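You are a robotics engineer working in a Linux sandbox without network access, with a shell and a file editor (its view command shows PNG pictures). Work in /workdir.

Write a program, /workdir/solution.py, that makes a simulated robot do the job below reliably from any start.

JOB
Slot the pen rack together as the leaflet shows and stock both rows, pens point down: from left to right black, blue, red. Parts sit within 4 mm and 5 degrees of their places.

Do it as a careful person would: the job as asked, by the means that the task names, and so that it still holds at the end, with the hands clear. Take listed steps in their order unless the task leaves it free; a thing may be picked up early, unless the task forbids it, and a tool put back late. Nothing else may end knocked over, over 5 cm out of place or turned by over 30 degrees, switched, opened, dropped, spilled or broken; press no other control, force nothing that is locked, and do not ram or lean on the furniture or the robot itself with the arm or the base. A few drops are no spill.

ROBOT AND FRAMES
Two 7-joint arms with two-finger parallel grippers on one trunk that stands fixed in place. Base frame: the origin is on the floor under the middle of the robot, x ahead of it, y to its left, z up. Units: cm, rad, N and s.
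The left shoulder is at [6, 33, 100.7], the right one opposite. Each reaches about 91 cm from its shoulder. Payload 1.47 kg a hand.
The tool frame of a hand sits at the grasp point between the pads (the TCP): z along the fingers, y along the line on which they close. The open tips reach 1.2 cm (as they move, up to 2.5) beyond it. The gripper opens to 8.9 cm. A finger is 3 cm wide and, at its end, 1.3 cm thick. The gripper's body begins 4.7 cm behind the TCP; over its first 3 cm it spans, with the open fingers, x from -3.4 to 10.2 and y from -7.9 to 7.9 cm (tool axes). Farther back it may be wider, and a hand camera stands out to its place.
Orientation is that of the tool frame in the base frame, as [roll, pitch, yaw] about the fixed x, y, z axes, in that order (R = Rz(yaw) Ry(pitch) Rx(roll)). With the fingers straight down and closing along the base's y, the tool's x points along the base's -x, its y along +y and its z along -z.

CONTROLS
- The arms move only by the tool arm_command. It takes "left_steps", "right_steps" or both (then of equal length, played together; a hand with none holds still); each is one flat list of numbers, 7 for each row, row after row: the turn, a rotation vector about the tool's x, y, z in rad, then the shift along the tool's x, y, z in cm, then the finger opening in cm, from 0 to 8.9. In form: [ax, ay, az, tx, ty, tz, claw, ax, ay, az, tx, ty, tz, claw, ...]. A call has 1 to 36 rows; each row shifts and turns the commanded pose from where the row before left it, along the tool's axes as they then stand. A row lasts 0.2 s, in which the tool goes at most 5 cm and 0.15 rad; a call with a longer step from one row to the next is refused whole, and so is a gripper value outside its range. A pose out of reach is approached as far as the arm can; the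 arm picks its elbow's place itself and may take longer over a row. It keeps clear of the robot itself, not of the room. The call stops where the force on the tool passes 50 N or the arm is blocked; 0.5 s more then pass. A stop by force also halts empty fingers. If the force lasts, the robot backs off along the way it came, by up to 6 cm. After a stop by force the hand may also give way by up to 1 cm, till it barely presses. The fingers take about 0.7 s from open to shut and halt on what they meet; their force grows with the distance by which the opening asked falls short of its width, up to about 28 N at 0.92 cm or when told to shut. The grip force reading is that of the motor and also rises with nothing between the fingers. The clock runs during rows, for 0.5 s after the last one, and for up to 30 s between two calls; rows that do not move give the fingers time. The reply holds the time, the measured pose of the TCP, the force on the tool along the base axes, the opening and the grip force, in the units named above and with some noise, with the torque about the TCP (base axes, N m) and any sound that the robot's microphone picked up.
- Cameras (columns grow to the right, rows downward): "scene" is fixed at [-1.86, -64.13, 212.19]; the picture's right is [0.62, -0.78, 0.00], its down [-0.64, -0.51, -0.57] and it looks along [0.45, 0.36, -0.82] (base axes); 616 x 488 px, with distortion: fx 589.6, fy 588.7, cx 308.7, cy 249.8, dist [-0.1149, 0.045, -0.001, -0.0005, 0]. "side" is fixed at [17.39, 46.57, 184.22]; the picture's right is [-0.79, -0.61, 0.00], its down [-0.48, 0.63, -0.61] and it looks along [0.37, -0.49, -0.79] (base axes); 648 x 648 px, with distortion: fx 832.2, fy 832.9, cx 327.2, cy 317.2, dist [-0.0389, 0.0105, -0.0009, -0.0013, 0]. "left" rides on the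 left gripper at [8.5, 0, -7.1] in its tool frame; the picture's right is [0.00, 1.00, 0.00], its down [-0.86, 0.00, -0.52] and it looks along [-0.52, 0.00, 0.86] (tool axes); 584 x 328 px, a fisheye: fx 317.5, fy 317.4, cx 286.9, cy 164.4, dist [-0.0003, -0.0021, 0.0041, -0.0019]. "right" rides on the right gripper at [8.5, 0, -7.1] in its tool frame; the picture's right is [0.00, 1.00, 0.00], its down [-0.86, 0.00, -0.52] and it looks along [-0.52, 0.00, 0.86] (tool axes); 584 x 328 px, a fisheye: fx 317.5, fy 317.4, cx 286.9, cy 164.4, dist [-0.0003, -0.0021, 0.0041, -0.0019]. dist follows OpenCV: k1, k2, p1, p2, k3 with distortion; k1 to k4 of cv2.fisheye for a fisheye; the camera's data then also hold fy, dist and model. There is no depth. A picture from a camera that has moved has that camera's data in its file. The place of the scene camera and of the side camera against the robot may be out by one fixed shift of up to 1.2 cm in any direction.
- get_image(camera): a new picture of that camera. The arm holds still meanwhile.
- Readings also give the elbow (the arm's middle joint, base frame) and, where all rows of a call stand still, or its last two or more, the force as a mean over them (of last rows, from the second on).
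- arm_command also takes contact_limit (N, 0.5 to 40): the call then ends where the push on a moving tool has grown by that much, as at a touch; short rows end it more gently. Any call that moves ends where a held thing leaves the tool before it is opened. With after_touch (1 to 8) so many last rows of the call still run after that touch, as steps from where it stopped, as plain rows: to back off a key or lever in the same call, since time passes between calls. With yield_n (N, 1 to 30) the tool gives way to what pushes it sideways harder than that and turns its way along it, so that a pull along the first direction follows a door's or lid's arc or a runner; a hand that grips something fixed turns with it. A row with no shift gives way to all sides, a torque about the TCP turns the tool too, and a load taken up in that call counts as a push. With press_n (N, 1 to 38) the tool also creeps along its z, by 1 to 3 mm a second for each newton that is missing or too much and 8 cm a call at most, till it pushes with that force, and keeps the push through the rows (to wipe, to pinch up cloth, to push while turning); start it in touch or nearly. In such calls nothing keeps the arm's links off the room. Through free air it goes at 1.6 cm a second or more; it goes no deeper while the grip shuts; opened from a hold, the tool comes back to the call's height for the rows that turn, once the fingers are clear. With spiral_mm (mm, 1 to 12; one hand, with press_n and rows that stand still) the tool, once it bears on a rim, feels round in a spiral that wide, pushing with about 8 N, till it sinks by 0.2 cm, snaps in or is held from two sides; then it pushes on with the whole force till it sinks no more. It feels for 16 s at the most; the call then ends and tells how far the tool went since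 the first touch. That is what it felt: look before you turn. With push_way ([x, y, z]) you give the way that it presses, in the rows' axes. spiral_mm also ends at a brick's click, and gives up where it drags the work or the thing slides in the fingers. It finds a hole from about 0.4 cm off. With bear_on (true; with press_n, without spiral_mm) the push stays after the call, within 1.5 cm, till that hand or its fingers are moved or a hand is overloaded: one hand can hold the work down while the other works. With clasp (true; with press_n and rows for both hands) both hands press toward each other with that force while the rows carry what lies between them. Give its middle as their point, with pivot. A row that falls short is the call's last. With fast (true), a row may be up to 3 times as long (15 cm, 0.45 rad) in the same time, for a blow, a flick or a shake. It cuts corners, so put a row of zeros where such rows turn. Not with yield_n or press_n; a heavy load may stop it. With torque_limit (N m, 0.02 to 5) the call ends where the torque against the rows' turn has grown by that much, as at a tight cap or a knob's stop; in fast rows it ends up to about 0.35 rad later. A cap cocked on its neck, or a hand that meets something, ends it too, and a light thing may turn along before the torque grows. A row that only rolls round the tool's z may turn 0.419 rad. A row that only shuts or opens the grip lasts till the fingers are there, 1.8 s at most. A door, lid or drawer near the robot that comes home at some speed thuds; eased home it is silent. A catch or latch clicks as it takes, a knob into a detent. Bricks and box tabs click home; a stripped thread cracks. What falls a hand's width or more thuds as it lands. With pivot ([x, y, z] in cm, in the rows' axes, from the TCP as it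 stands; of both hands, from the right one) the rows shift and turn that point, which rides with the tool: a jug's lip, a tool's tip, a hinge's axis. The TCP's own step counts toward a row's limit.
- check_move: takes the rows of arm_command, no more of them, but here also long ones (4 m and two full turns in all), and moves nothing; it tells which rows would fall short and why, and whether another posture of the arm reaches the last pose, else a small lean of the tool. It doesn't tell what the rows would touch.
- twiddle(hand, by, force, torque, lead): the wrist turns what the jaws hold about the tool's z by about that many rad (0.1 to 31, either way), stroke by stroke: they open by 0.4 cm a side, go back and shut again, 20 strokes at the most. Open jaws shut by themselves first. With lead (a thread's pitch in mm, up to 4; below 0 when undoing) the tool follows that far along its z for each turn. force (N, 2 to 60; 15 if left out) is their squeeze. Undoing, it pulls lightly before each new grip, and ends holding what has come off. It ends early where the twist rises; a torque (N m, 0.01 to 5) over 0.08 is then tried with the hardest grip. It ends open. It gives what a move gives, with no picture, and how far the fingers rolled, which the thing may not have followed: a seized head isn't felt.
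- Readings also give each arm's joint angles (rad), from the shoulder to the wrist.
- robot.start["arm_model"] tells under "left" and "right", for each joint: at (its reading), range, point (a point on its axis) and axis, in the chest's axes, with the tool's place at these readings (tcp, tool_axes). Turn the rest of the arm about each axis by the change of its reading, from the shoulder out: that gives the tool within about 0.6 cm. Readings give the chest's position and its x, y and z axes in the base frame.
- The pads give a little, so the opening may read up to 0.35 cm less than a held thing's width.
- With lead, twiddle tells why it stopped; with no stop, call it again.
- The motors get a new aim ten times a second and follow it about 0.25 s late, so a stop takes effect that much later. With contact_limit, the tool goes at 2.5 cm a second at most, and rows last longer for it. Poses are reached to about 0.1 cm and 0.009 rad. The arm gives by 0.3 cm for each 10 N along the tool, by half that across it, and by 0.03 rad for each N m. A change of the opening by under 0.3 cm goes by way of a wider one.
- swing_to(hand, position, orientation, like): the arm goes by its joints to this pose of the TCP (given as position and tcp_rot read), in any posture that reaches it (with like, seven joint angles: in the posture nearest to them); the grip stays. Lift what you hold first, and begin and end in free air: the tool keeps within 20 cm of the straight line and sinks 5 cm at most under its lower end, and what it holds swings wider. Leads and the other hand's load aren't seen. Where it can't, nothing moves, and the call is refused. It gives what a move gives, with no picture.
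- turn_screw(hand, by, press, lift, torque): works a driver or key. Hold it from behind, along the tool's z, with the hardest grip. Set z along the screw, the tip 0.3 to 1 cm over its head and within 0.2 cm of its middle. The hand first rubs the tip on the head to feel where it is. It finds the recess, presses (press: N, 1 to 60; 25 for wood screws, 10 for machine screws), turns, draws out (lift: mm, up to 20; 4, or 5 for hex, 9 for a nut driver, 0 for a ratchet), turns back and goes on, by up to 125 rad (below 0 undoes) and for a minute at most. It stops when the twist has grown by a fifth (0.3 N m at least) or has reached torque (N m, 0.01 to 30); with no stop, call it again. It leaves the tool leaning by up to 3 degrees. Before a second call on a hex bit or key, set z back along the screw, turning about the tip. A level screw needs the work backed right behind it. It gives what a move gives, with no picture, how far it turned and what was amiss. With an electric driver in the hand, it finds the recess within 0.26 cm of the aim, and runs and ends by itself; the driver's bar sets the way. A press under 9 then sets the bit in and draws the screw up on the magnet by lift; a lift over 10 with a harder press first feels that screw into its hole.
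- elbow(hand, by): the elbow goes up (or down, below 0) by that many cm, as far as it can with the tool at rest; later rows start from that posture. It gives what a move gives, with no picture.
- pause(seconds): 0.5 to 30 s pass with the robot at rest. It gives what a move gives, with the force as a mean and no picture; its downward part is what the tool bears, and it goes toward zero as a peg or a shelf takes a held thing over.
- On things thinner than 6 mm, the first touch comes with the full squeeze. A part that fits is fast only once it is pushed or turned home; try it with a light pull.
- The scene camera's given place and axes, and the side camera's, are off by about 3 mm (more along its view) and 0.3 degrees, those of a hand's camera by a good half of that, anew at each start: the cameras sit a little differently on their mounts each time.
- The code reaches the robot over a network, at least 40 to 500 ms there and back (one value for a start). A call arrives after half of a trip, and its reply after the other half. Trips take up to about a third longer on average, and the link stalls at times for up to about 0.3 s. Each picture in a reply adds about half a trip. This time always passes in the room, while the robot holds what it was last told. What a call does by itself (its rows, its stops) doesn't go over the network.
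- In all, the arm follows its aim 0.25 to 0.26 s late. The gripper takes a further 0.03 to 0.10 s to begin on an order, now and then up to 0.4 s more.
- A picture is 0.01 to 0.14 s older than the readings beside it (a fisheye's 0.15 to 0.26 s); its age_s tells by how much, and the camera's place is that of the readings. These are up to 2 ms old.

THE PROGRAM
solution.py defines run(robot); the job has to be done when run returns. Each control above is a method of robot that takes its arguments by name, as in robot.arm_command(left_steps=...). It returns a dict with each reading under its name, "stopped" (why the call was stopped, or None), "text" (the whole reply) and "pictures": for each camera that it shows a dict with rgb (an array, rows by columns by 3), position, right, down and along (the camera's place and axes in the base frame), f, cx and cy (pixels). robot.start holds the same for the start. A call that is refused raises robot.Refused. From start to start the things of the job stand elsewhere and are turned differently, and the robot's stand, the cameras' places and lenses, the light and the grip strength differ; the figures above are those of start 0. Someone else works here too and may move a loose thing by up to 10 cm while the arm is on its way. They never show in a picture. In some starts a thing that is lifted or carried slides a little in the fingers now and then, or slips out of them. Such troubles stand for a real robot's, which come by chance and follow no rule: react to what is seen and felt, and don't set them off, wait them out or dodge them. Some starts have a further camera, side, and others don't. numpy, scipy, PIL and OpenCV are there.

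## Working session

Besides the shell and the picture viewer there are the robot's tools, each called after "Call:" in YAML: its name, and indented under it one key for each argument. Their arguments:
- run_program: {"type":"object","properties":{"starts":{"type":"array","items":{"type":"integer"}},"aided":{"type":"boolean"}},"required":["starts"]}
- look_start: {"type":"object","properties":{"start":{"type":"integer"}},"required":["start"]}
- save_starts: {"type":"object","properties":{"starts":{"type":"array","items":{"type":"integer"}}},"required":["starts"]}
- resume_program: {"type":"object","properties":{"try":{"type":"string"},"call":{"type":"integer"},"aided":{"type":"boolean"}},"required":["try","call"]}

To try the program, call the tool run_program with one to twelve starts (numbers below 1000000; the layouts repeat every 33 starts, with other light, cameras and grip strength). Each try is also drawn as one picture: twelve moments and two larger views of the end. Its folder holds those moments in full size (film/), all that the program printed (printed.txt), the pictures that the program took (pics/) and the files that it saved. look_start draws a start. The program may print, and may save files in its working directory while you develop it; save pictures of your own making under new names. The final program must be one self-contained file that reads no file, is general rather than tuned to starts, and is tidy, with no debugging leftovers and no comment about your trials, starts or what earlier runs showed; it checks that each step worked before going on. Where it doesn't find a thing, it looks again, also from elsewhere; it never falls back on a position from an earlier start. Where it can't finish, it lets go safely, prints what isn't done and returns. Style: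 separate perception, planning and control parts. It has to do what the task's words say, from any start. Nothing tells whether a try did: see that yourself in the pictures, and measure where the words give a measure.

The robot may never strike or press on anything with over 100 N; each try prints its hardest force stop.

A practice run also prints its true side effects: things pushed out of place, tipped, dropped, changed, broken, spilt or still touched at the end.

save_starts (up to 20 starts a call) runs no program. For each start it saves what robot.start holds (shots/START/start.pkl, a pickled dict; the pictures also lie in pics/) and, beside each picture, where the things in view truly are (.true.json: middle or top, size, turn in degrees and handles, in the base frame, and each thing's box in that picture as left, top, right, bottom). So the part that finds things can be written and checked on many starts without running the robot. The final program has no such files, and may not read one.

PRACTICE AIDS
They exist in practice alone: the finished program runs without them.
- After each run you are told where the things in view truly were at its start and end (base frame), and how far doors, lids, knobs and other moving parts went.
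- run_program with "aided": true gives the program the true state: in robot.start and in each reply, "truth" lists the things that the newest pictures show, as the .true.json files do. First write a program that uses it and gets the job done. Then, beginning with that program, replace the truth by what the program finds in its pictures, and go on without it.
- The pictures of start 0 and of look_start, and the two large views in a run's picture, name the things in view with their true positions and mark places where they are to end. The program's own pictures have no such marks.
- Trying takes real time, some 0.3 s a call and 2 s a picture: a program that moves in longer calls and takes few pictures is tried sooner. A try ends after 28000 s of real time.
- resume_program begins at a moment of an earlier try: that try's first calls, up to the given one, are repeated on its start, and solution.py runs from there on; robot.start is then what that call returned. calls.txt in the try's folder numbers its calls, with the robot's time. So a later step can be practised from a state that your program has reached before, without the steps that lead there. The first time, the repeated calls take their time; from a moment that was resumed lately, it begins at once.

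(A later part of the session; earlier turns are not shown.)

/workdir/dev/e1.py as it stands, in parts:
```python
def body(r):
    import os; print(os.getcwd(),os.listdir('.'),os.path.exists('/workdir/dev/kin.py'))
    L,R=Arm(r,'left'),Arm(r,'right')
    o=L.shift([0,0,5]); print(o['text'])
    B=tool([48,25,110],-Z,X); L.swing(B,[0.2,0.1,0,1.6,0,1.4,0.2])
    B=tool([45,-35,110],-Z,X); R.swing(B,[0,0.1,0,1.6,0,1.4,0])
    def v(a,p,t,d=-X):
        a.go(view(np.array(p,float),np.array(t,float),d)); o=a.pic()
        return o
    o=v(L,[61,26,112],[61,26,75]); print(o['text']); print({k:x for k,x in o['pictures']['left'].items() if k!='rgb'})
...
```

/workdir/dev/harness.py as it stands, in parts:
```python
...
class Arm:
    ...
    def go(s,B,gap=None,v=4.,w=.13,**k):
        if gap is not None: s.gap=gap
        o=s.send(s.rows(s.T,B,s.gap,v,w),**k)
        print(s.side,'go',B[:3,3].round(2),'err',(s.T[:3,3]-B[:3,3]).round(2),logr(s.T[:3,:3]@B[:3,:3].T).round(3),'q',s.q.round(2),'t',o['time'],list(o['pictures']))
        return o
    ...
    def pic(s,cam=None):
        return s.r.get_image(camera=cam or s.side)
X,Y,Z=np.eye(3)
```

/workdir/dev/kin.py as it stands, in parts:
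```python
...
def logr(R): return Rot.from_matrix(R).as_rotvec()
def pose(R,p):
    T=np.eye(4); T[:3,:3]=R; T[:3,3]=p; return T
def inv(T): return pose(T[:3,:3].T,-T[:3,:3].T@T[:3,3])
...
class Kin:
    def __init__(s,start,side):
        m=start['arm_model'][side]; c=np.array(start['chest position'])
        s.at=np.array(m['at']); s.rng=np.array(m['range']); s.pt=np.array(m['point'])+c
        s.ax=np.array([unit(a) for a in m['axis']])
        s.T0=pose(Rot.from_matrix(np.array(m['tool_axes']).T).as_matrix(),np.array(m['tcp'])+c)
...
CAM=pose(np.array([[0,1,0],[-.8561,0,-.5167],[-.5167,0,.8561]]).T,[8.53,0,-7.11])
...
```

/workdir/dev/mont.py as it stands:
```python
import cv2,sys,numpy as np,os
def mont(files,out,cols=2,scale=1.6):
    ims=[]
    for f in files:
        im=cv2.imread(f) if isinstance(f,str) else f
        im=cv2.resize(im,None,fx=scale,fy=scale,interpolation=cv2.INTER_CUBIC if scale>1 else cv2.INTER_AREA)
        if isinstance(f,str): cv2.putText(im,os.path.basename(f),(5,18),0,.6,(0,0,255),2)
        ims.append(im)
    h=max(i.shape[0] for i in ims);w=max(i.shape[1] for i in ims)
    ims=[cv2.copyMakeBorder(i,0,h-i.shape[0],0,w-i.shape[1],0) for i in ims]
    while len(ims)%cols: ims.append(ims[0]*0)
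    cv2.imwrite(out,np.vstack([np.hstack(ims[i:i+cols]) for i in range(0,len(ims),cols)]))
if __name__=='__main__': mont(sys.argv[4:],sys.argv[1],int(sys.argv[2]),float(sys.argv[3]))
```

View /workdir/v/a.png

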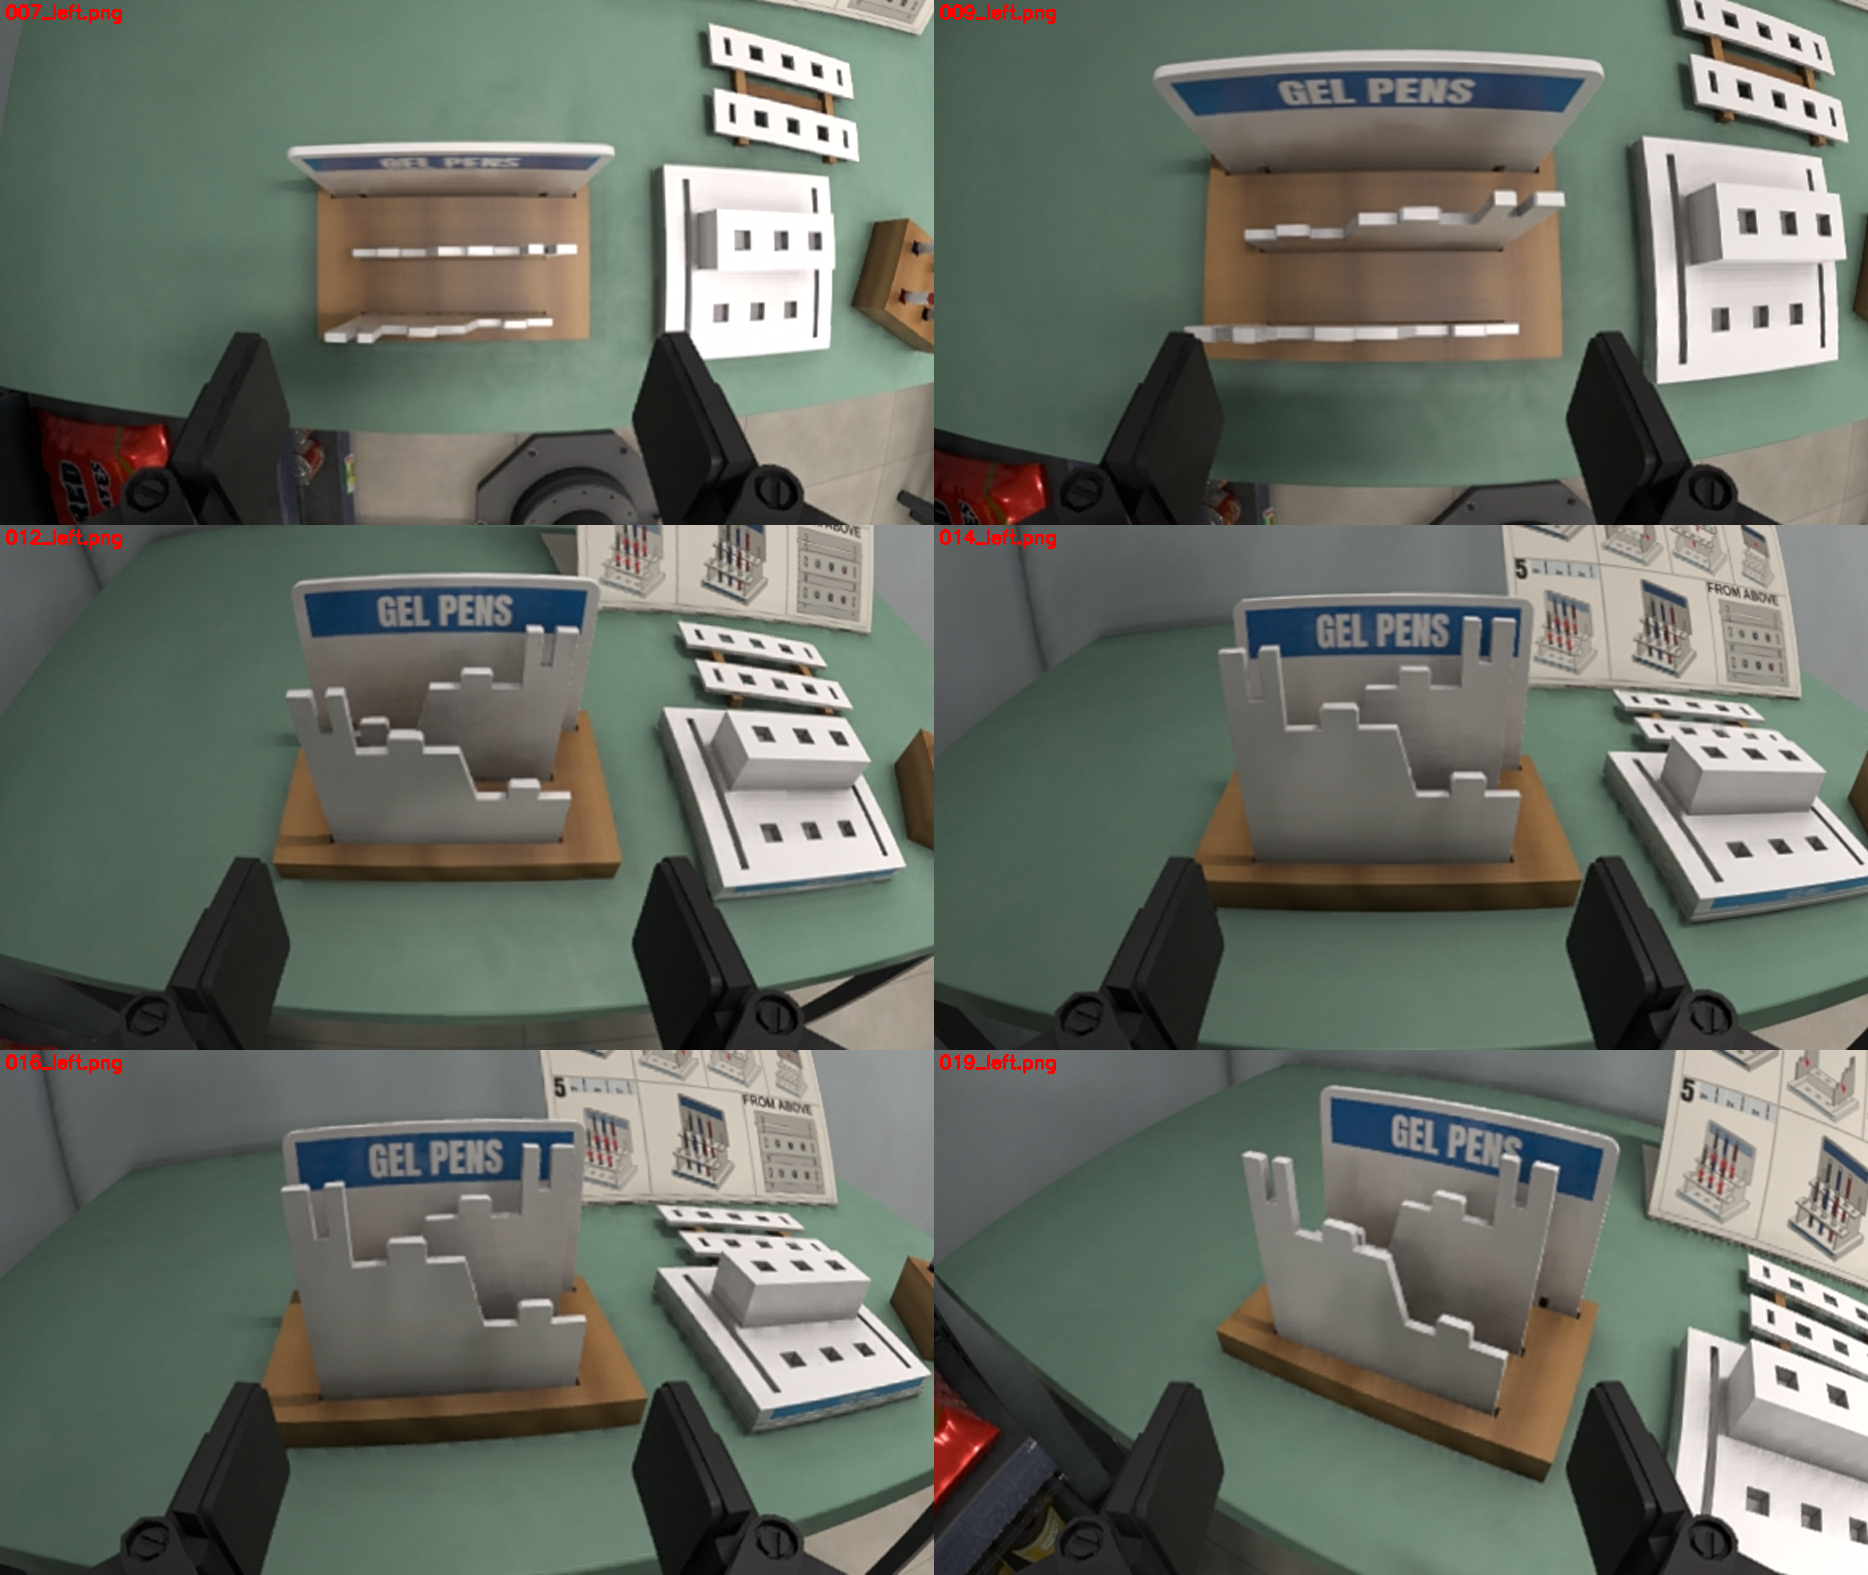

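View /workdir/v/b.png

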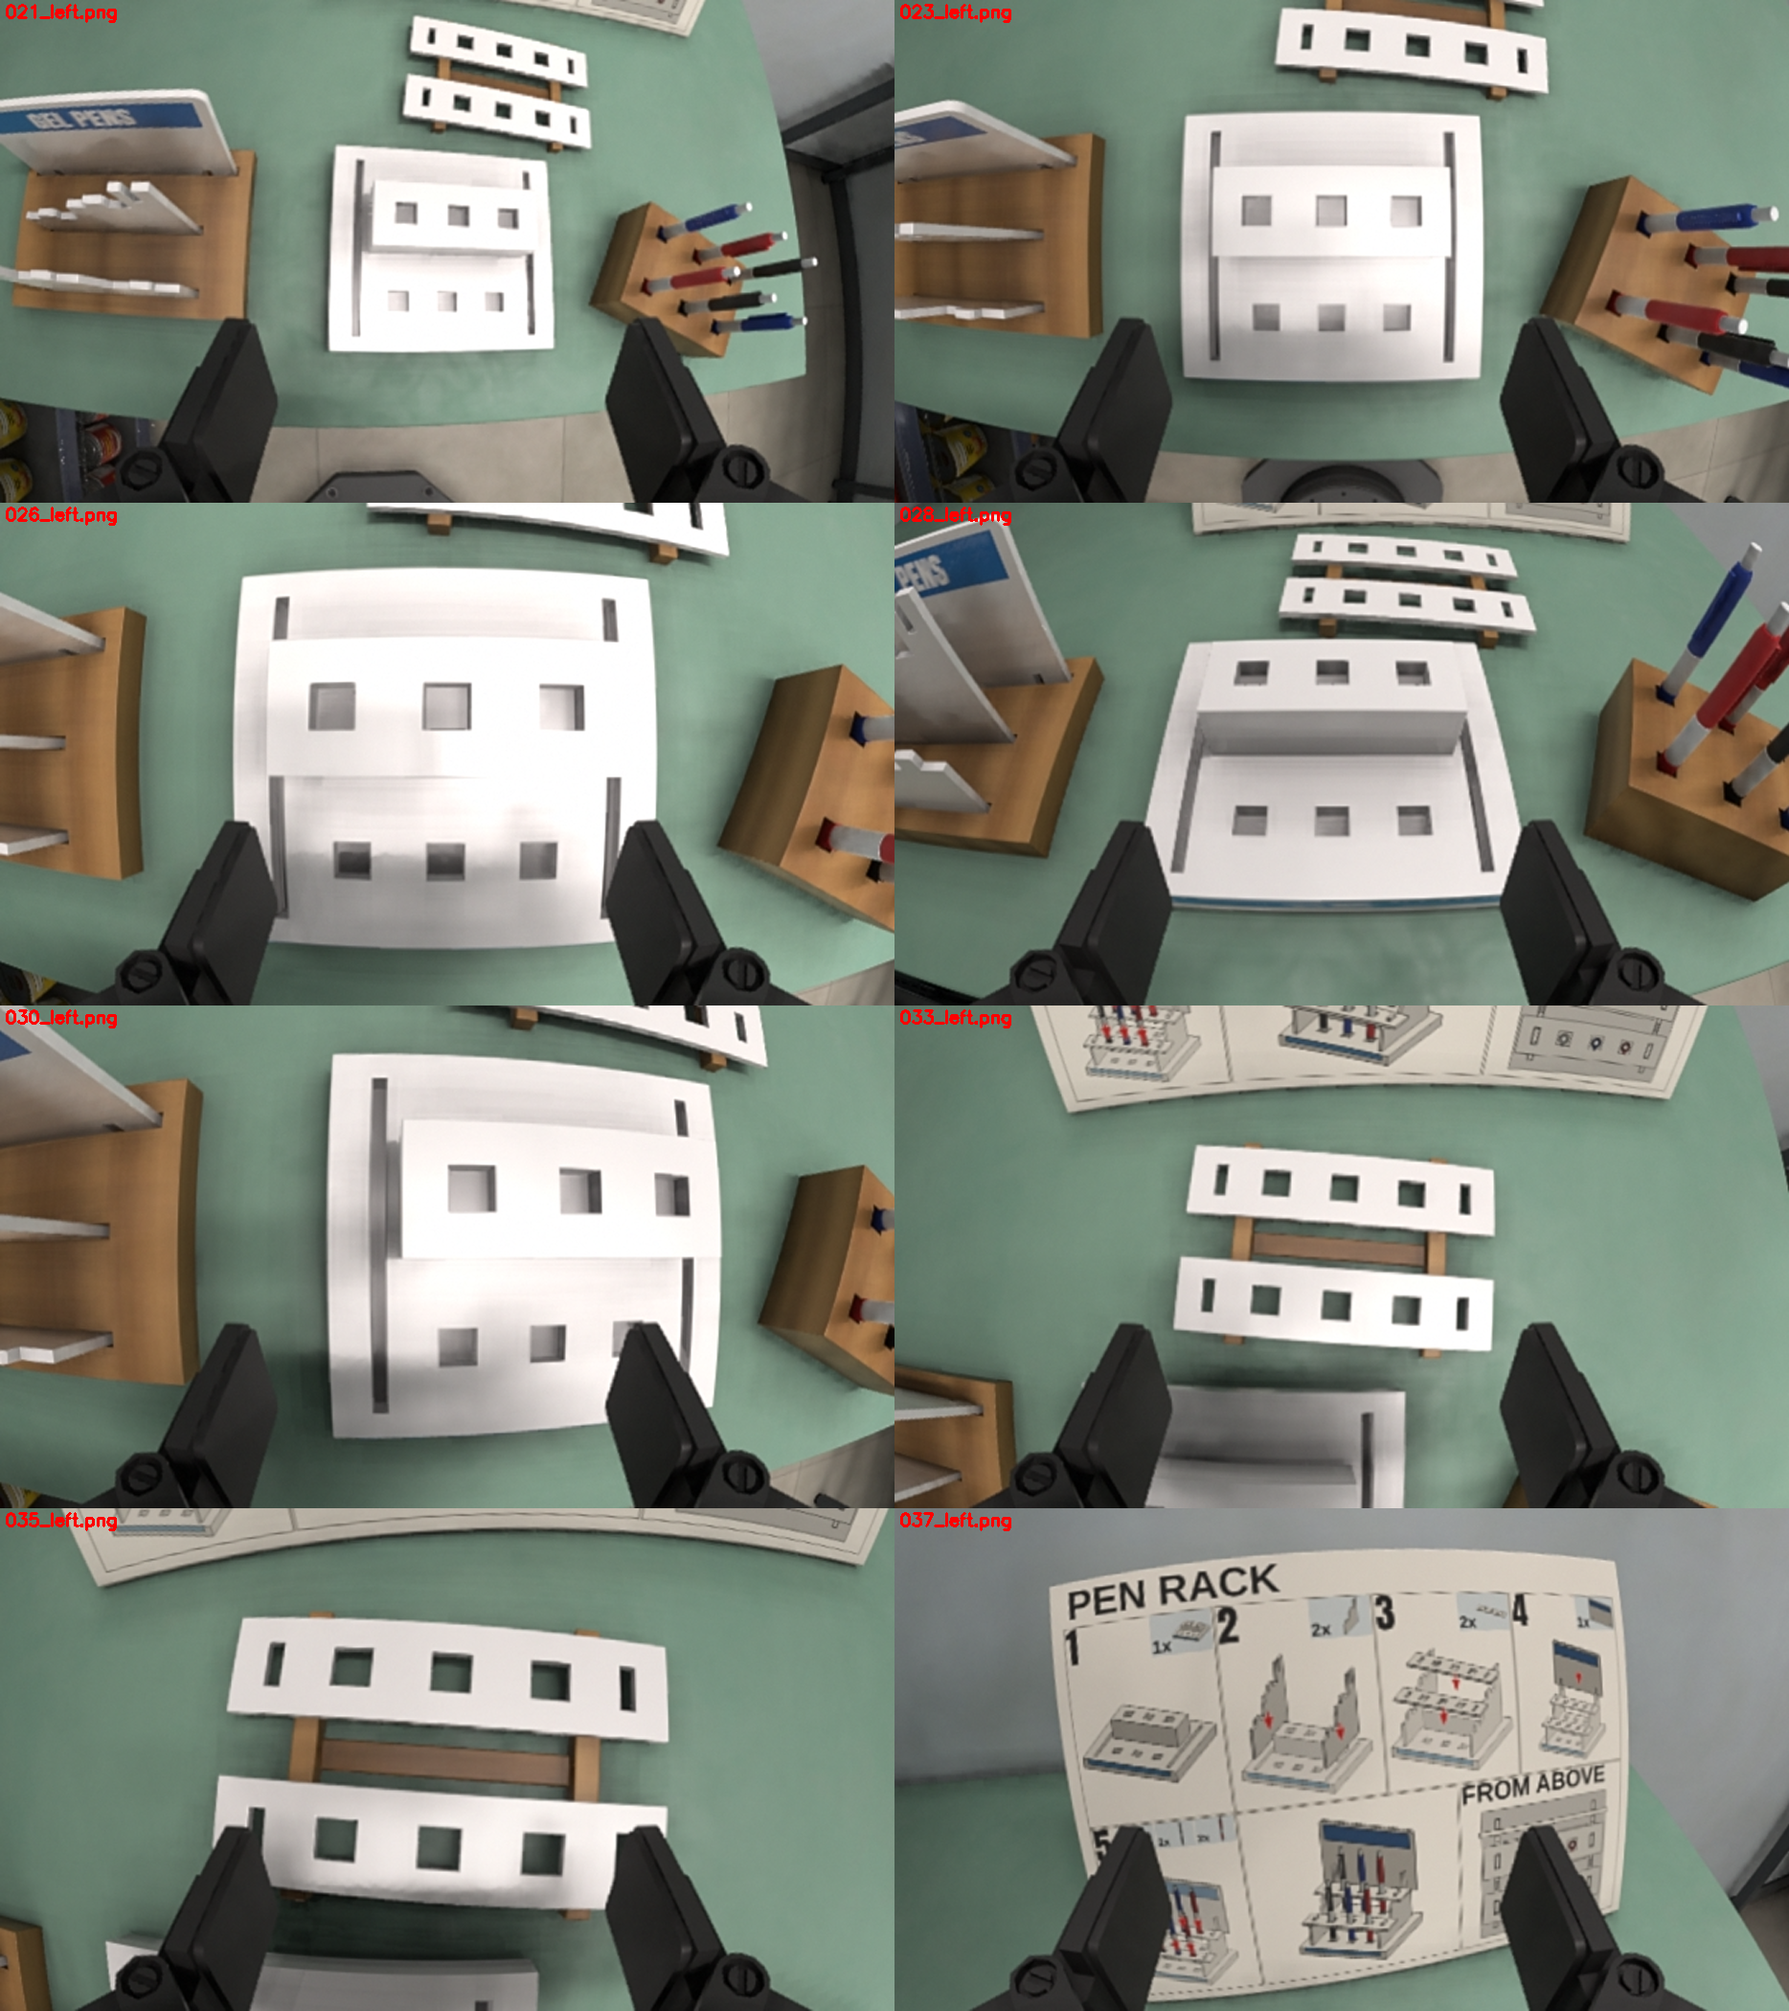

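View /workdir/v/c.png

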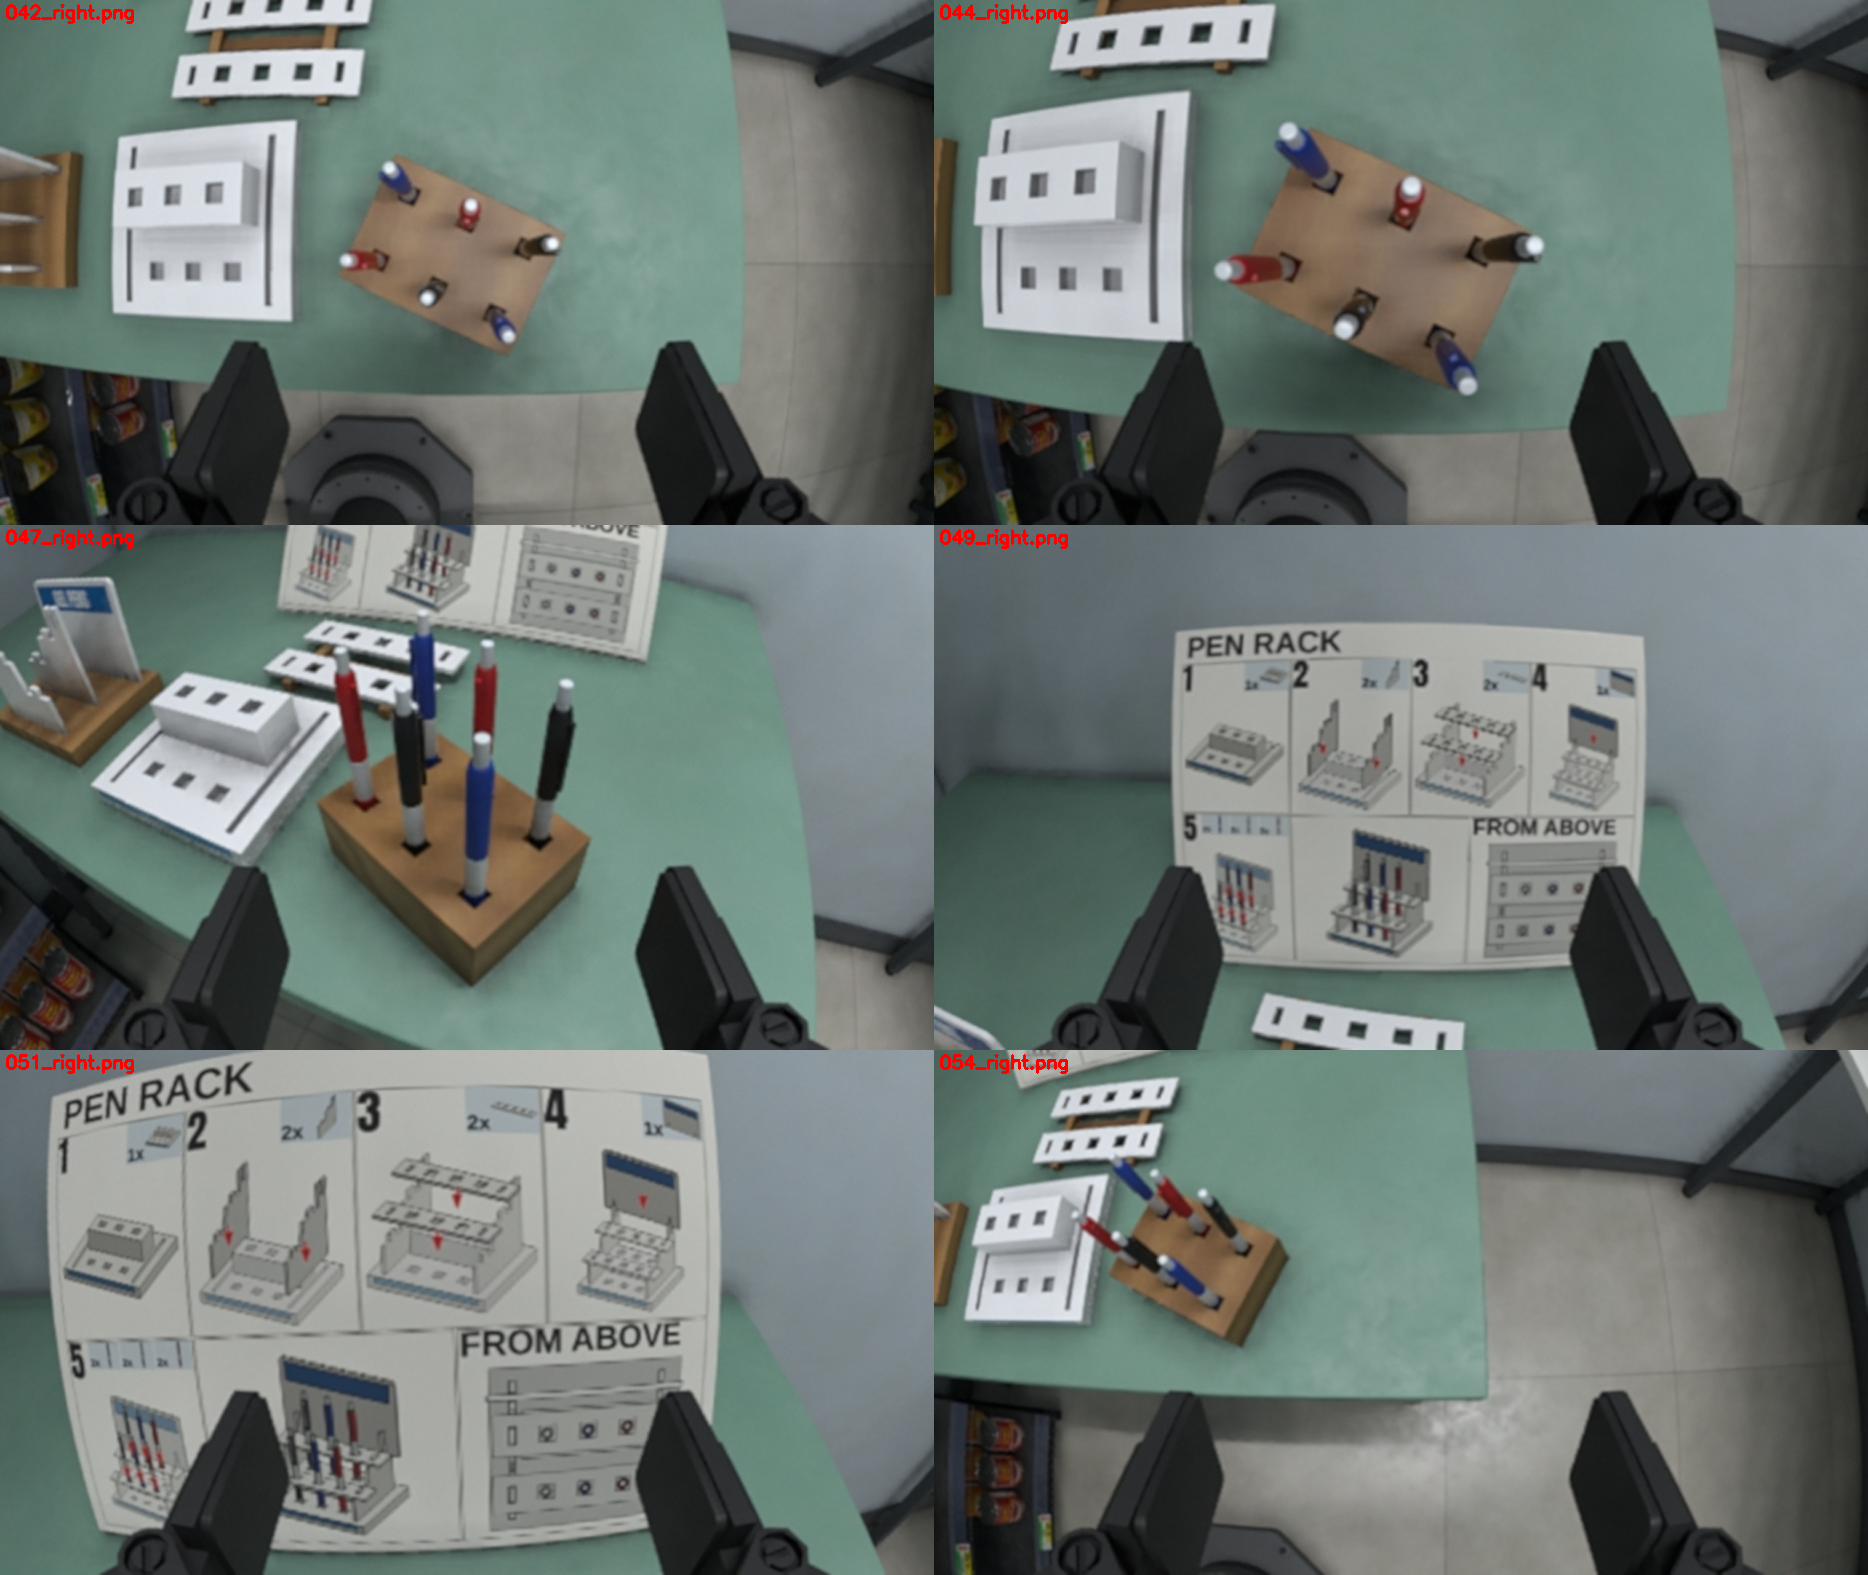

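View /workdir/v/d.png

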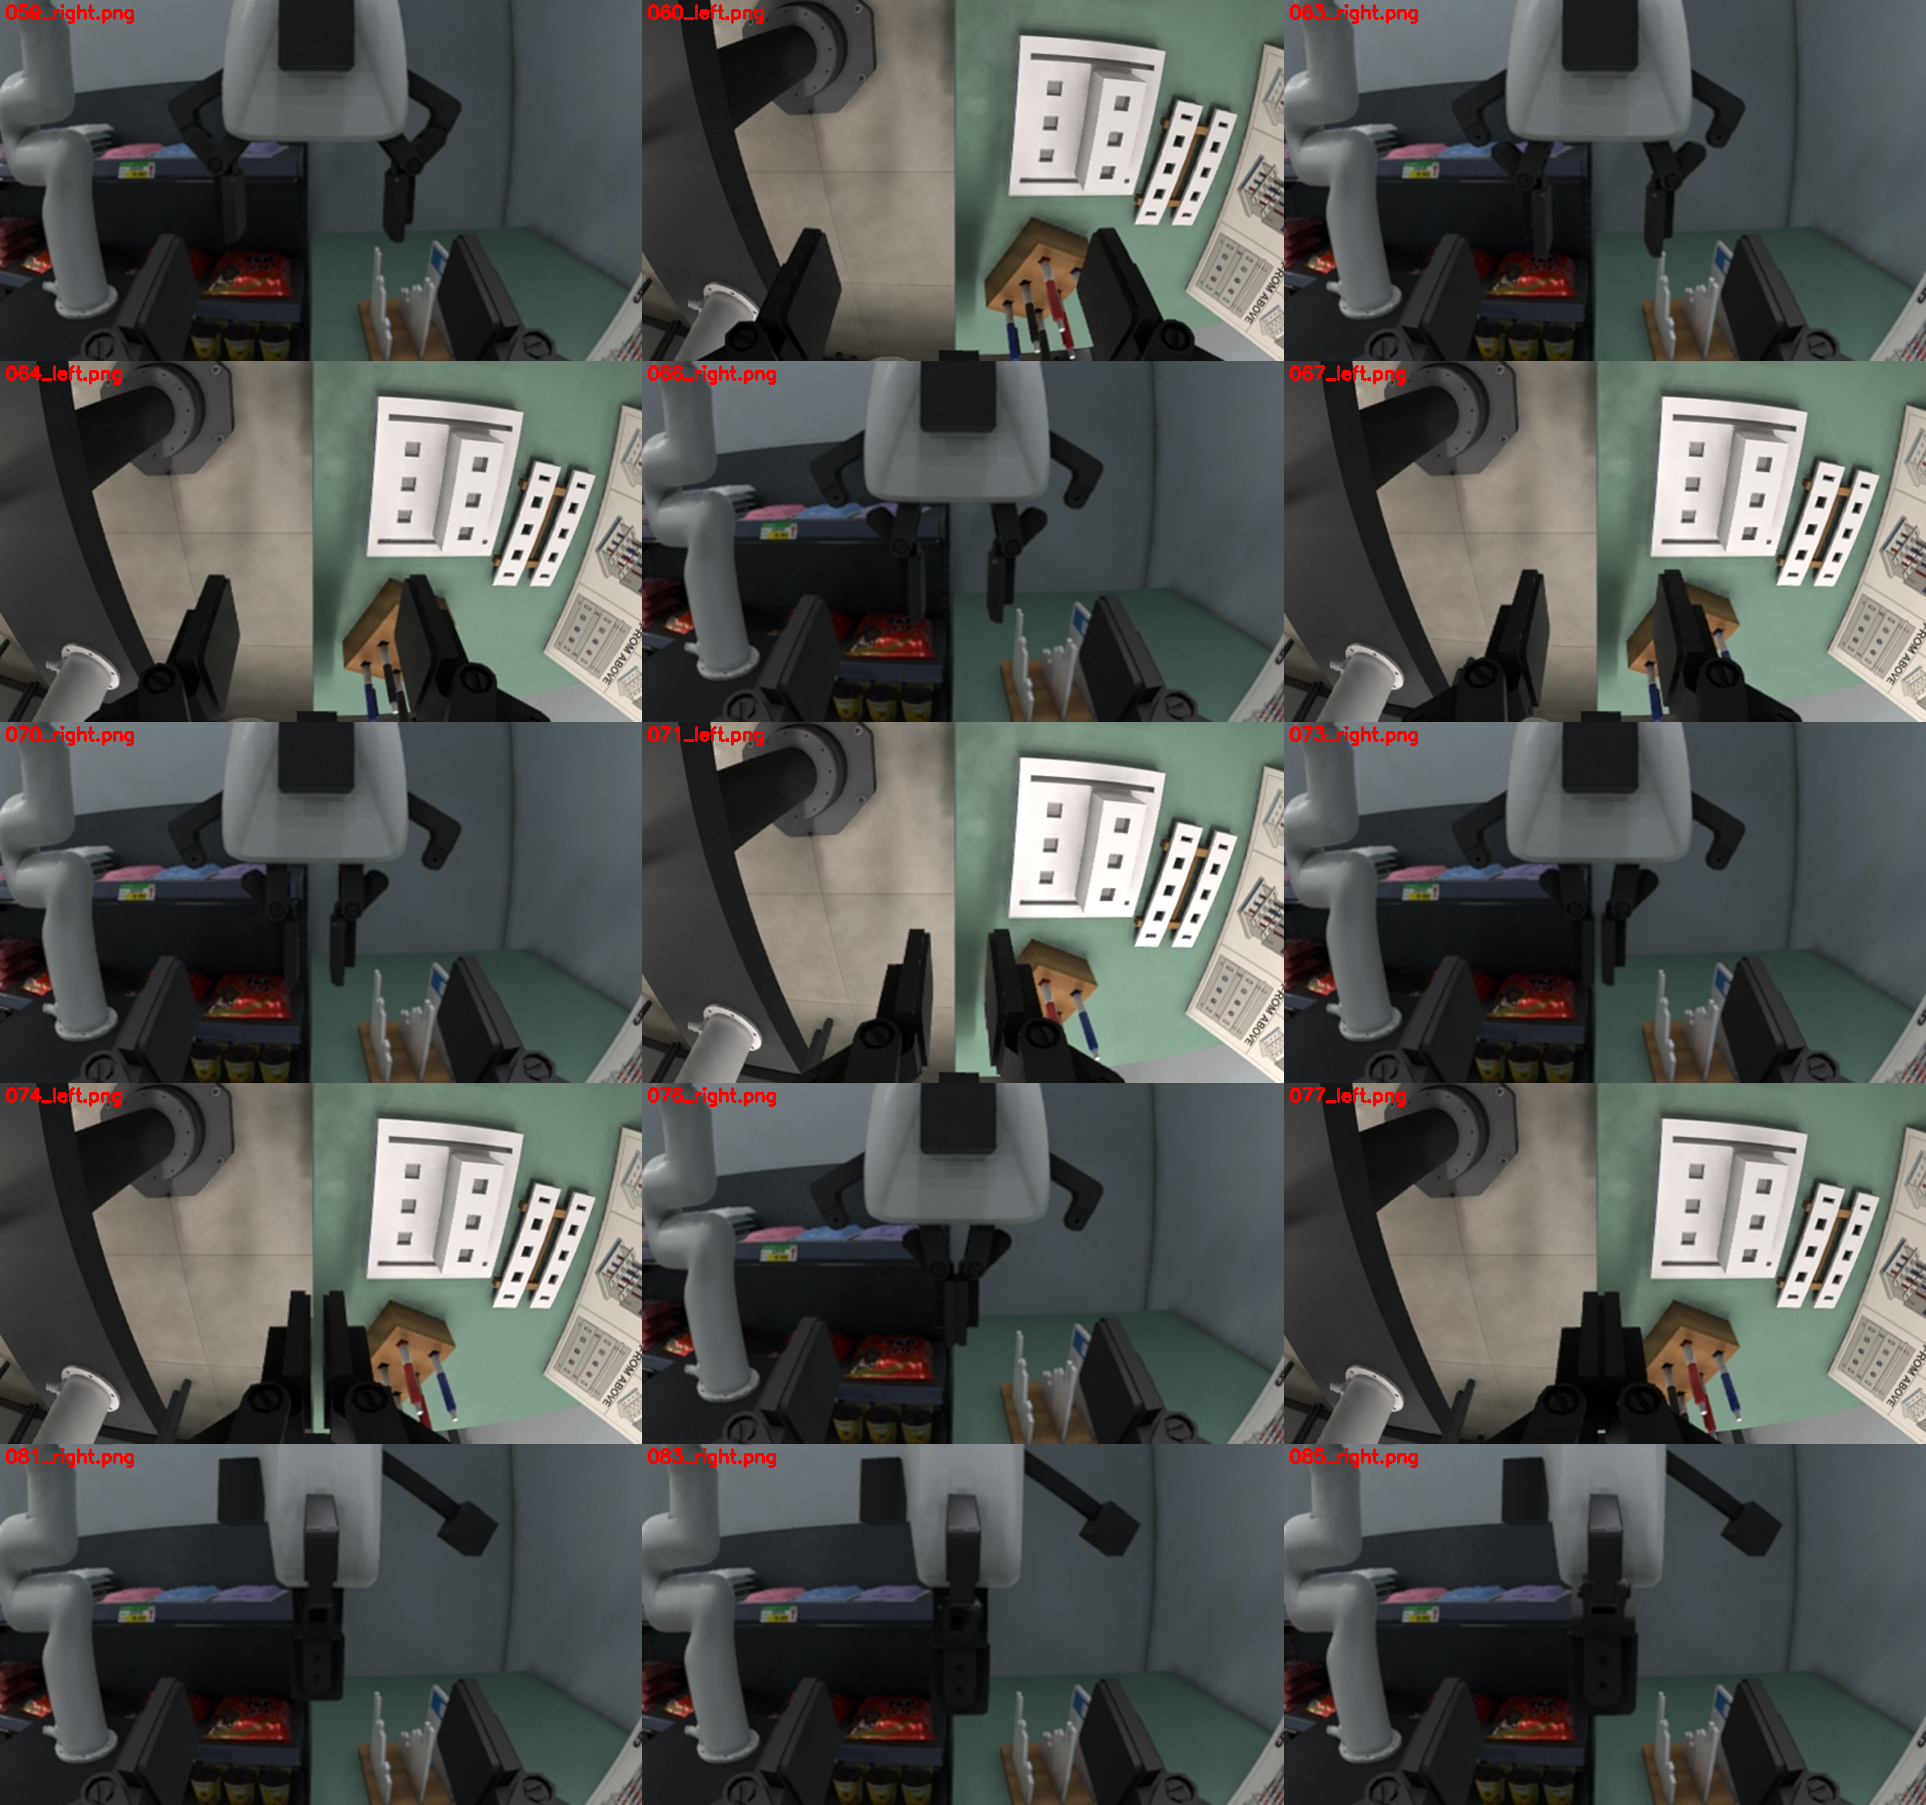

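```bash
cd /workdir; cat > dev/cam.py <<'E'
import sys; sys.path.insert(0,'/workdir/dev')
from kin import *
import cv2,pickle
np.set_printoptions(precision=3,suppress=True,linewidth=170)
class Pic:
    def __init__(s,p,name=None):
        s.name=name; s.rgb=p['rgb']; R=Rot.from_matrix(np.c_[p['right'],p['down'],p['along']]).as_matrix()
        s.T=pose(R,p['position']); s.f=np.array([p['f'],p.get('fy',p['f'])]); s.c=np.array([p['cx'],p['cy']]); s.k=np.array(p['dist']); s.fish=p['model']=='fisheye'
    def proj(s,P,T=None):
        T=s.T if T is None else T
        Q=(P-T[:3,3])@T[:3,:3]; k=s.k
        if s.fish:
            r=np.hypot(Q[...,0],Q[...,1])+1e-12; t=np.arctan2(r,Q[...,2]); t2=t*t
            u=Q[...,:2]*(t*(1+t2*(k[0]+t2*(k[1]+t2*(k[2]+t2*k[3]))))/r)[...,None]
        else:
            x,y=Q[...,0]/Q[...,2],Q[...,1]/Q[...,2]; r2=x*x+y*y; g=1+r2*(k[0]+r2*(k[1]+r2*k[4]))
            u=np.stack([x*g+2*k[2]*x*y+k[3]*(r2+2*x*x),y*g+k[2]*(r2+2*y*y)+2*k[3]*x*y],-1)
        return u*s.f+s.c
def ortho(pic,o,a,b,ra,rb,res=40,T=None,grid=True,gain=1):
    A=np.arange(ra[0],ra[1],1/res);B=np.arange(rb[1],rb[0],-1/res)
    P=np.array(o,float)+A[None,:,None]*np.array(a)+B[:,None,None]*np.array(b)
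    u=pic.proj(P,T).astype(np.float32)
    im=cv2.remap(np.ascontiguousarray(pic.rgb[...,::-1]),u[...,0],u[...,1],cv2.INTER_CUBIC)
    if gain!=1: im=(255*(im/255.)**(1/gain)).astype(np.uint8)
    if grid:
        for x in range(int(np.ceil(ra[0])),int(ra[1])+1):
            for y in range(int(np.ceil(rb[0])),int(rb[1])+1):
                cv2.drawMarker(im,(int(round((x-ra[0])*res)),int(round((rb[1]-y)*res))),(0,0,255),0,7,1)
            cv2.putText(im,str(x),(int((x-ra[0])*res)-5,12),0,.4,(0,255,255),1)
        for y in range(int(np.ceil(rb[0])),int(rb[1])+1): cv2.putText(im,str(y),(2,int((rb[1]-y)*res)+4),0,.4,(0,255,255),1)
    return im
def load(run):
    l=pickle.load(open(f'/workdir/runs/{run}/log.pkl','rb')); out=[];last=l[0][2]
    for i,(n,k,o) in enumerate(l):
        if 'time' in o: last=o
        if n=='get_image':
            for c,p in o['pictures'].items():
                q=Pic(p,c); q.call=i; q.read=last; q.truth=o.get('truth'); out.append(q)
    return l,out
X,Y,Z=np.eye(3)
E
cat > dev/t2.py <<'E'
from cam import *
from mont import mont
l,P=load('005_start1')
for i,p in enumerate(P):
    if p.name in('left','right'):
        r=p.read; T=pose(Rot.from_euler('xyz',r[p.name+'_tcp_rot']).as_matrix(),r[p.name+'_position']); D=inv(T)@p.T
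        print(i,p.name,p.T[:3,3],'in tool',D[:3,3],np.degrees(logr(CAM[:3,:3].T@D[:3,:3])))
mont([ortho(P[7],[61,2,75.4],-Y,X,(-10,10),(-9,9),45),ortho(P[8],[61,2,79.4],-Y,X,(-10,10),(-9,9),45),
 ortho(P[3],[56.85,26.6,74.6],-Y,Z,(-10,10),(-2,14),45),ortho(P[12],[79.1,-3.5,75.7],[np.cos(np.radians(-94)),np.sin(np.radians(-94)),0],[np.cos(np.radians(-4)),np.sin(np.radians(-4)),0],(-10,10),(-10,6),45)],'v/a.png',2,1)
E
cd dev; python3 - <<'E'
import os; os.chdir('/workdir'); import sys; sys.path.insert(0,'dev'); exec(open('dev/t2.py').read())
E
```

```text
0 left [ 60.94  25.89 112.09] in tool [ 8.502  0.109 -7.156] [0.122 0.05  0.042]
1 left [ 57.88  25.92 102.94] in tool [ 8.496  0.125 -7.054] [-0.187  0.025  0.086]
2 left [ 41.77  25.76 100.17] in tool [ 8.492  0.15  -7.112] [-0.12  -0.214  0.041]
3 left [38.27 25.76 92.89] in tool [ 8.506  0.136 -7.077] [ 0.027 -0.26  -0.098]
4 left [38.72 27.39 93.42] in tool [ 8.524  0.153 -7.095] [-0.257 -0.206 -0.039]
5 left [42.   17.78 95.9 ] in tool [ 8.507  0.051 -7.184] [ 0.142 -0.063  0.032]
6 left [ 54.94  10.32 110.08] in tool [ 8.499  0.04  -7.105] [ 0.023  0.037 -0.124]
7 left [ 60.79   1.7  102.23] in tool [ 8.473  0.061 -7.151] [ 0.036  0.09  -0.054]
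8 left [61.26  2.05 94.  ] in tool [ 8.482  0.144 -7.164] [-0.021 -0.017  0.046]
9 left [47.83  1.85 94.82] in tool [ 8.486  0.126 -7.121] [-0.036 -0.063  0.052]
10 left [60.73  7.96 93.92] in tool [ 8.447  0.124 -7.173] [-0.065  0.022 -0.019]
11 left [ 71.63  -2.1  100.  ] in tool [ 8.51   0.096 -7.226] [ 0.194  0.088 -0.035]
12 left [74.08 -3.23 92.13] in tool [ 8.542  0.084 -7.166] [ 0.036 -0.06  -0.056]
13 left [ 70.23  -0.42 108.2 ] in tool [ 8.517  0.128 -7.13 ] [-0.077  0.056  0.095]
14 left [ 50.11  20.39 111.84] in tool [ 8.51   0.099 -7.108] [-0.117 -0.016  0.023]
15 right [ 57.83 -18.95 112.01] in tool [ 8.507 -0.036 -7.112] [ 0.025 -0.066 -0.063]
16 right [ 58.2  -18.95 103.86] in tool [ 8.456 -0.006 -7.006] [-0.102 -0.078 -0.075]
17 right [ 42.08 -24.95  99.83] in tool [ 8.487  0.044 -7.145] [ 0.12  -0.247  0.031]
18 right [ 59.71  -8.07 112.15] in tool [ 8.632 -0.008 -7.088] [-0.021 -0.149 -0.054]
19 right [ 72.51 -11.91 103.75] in tool [ 8.466 -0.026 -7.135] [-0.124 -0.079 -0.05 ]
20 right [ 44.54 -35.08 115.43] in tool [ 8.659 -0.062 -7.097] [ 0.052 -0.069 -0.022]
21 right [ 47.93 -14.02 106.13] in tool [ 8.527 -0.007 -7.061] [ 0.086 -0.046  0.008]
22 left [ 47.86  14.33 107.05] in tool [ 8.406 -0.024 -7.127] [ 0.027 -0.009 -0.04 ]
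23 right [ 47.94 -14.02 106.13] in tool [ 8.527 -0.007 -7.061] [ 0.092 -0.043  0.008]
24 left [ 47.86  14.33 107.05] in tool [ 8.406 -0.024 -7.127] [ 0.027 -0.006 -0.043]
25 right [ 47.94 -14.02 106.13] in tool [ 8.527 -0.007 -7.061] [ 0.092 -0.046  0.008]
26 left [ 47.86  14.33 107.05] in tool [ 8.406 -0.024 -7.127] [ 0.027 -0.009 -0.043]
27 right [ 47.94 -14.02 106.13] in tool [ 8.527 -0.007 -7.061] [ 0.092 -0.046  0.008]
28 left [ 47.86  14.33 107.05] in tool [ 8.406 -0.024 -7.127] [ 0.027 -0.009 -0.043]
29 right [ 47.94 -14.02 106.13] in tool [ 8.527 -0.007 -7.061] [ 0.092 -0.046  0.008]
30 left [ 47.86  14.33 107.05] in tool [ 8.406 -0.024 -7.127] [ 0.027 -0.006 -0.043]
31 right [ 47.94 -14.02 106.13] in tool [ 8.527 -0.007 -7.061] [ 0.092 -0.046  0.008]
32 left [ 47.86  14.33 107.05] in tool [ 8.406 -0.024 -7.127] [ 0.027 -0.006 -0.043]
33 right [ 47.94 -14.02 106.13] in tool [ 8.527 -0.007 -7.061] [ 0.092 -0.049  0.008]
34 right [ 47.94 -14.02 106.13] in tool [ 8.527 -0.007 -7.061] [ 0.092 -0.049  0.008]
35 right [ 47.94 -14.02 106.13] in tool [ 8.527 -0.007 -7.061] [ 0.092 -0.046  0.008]
```

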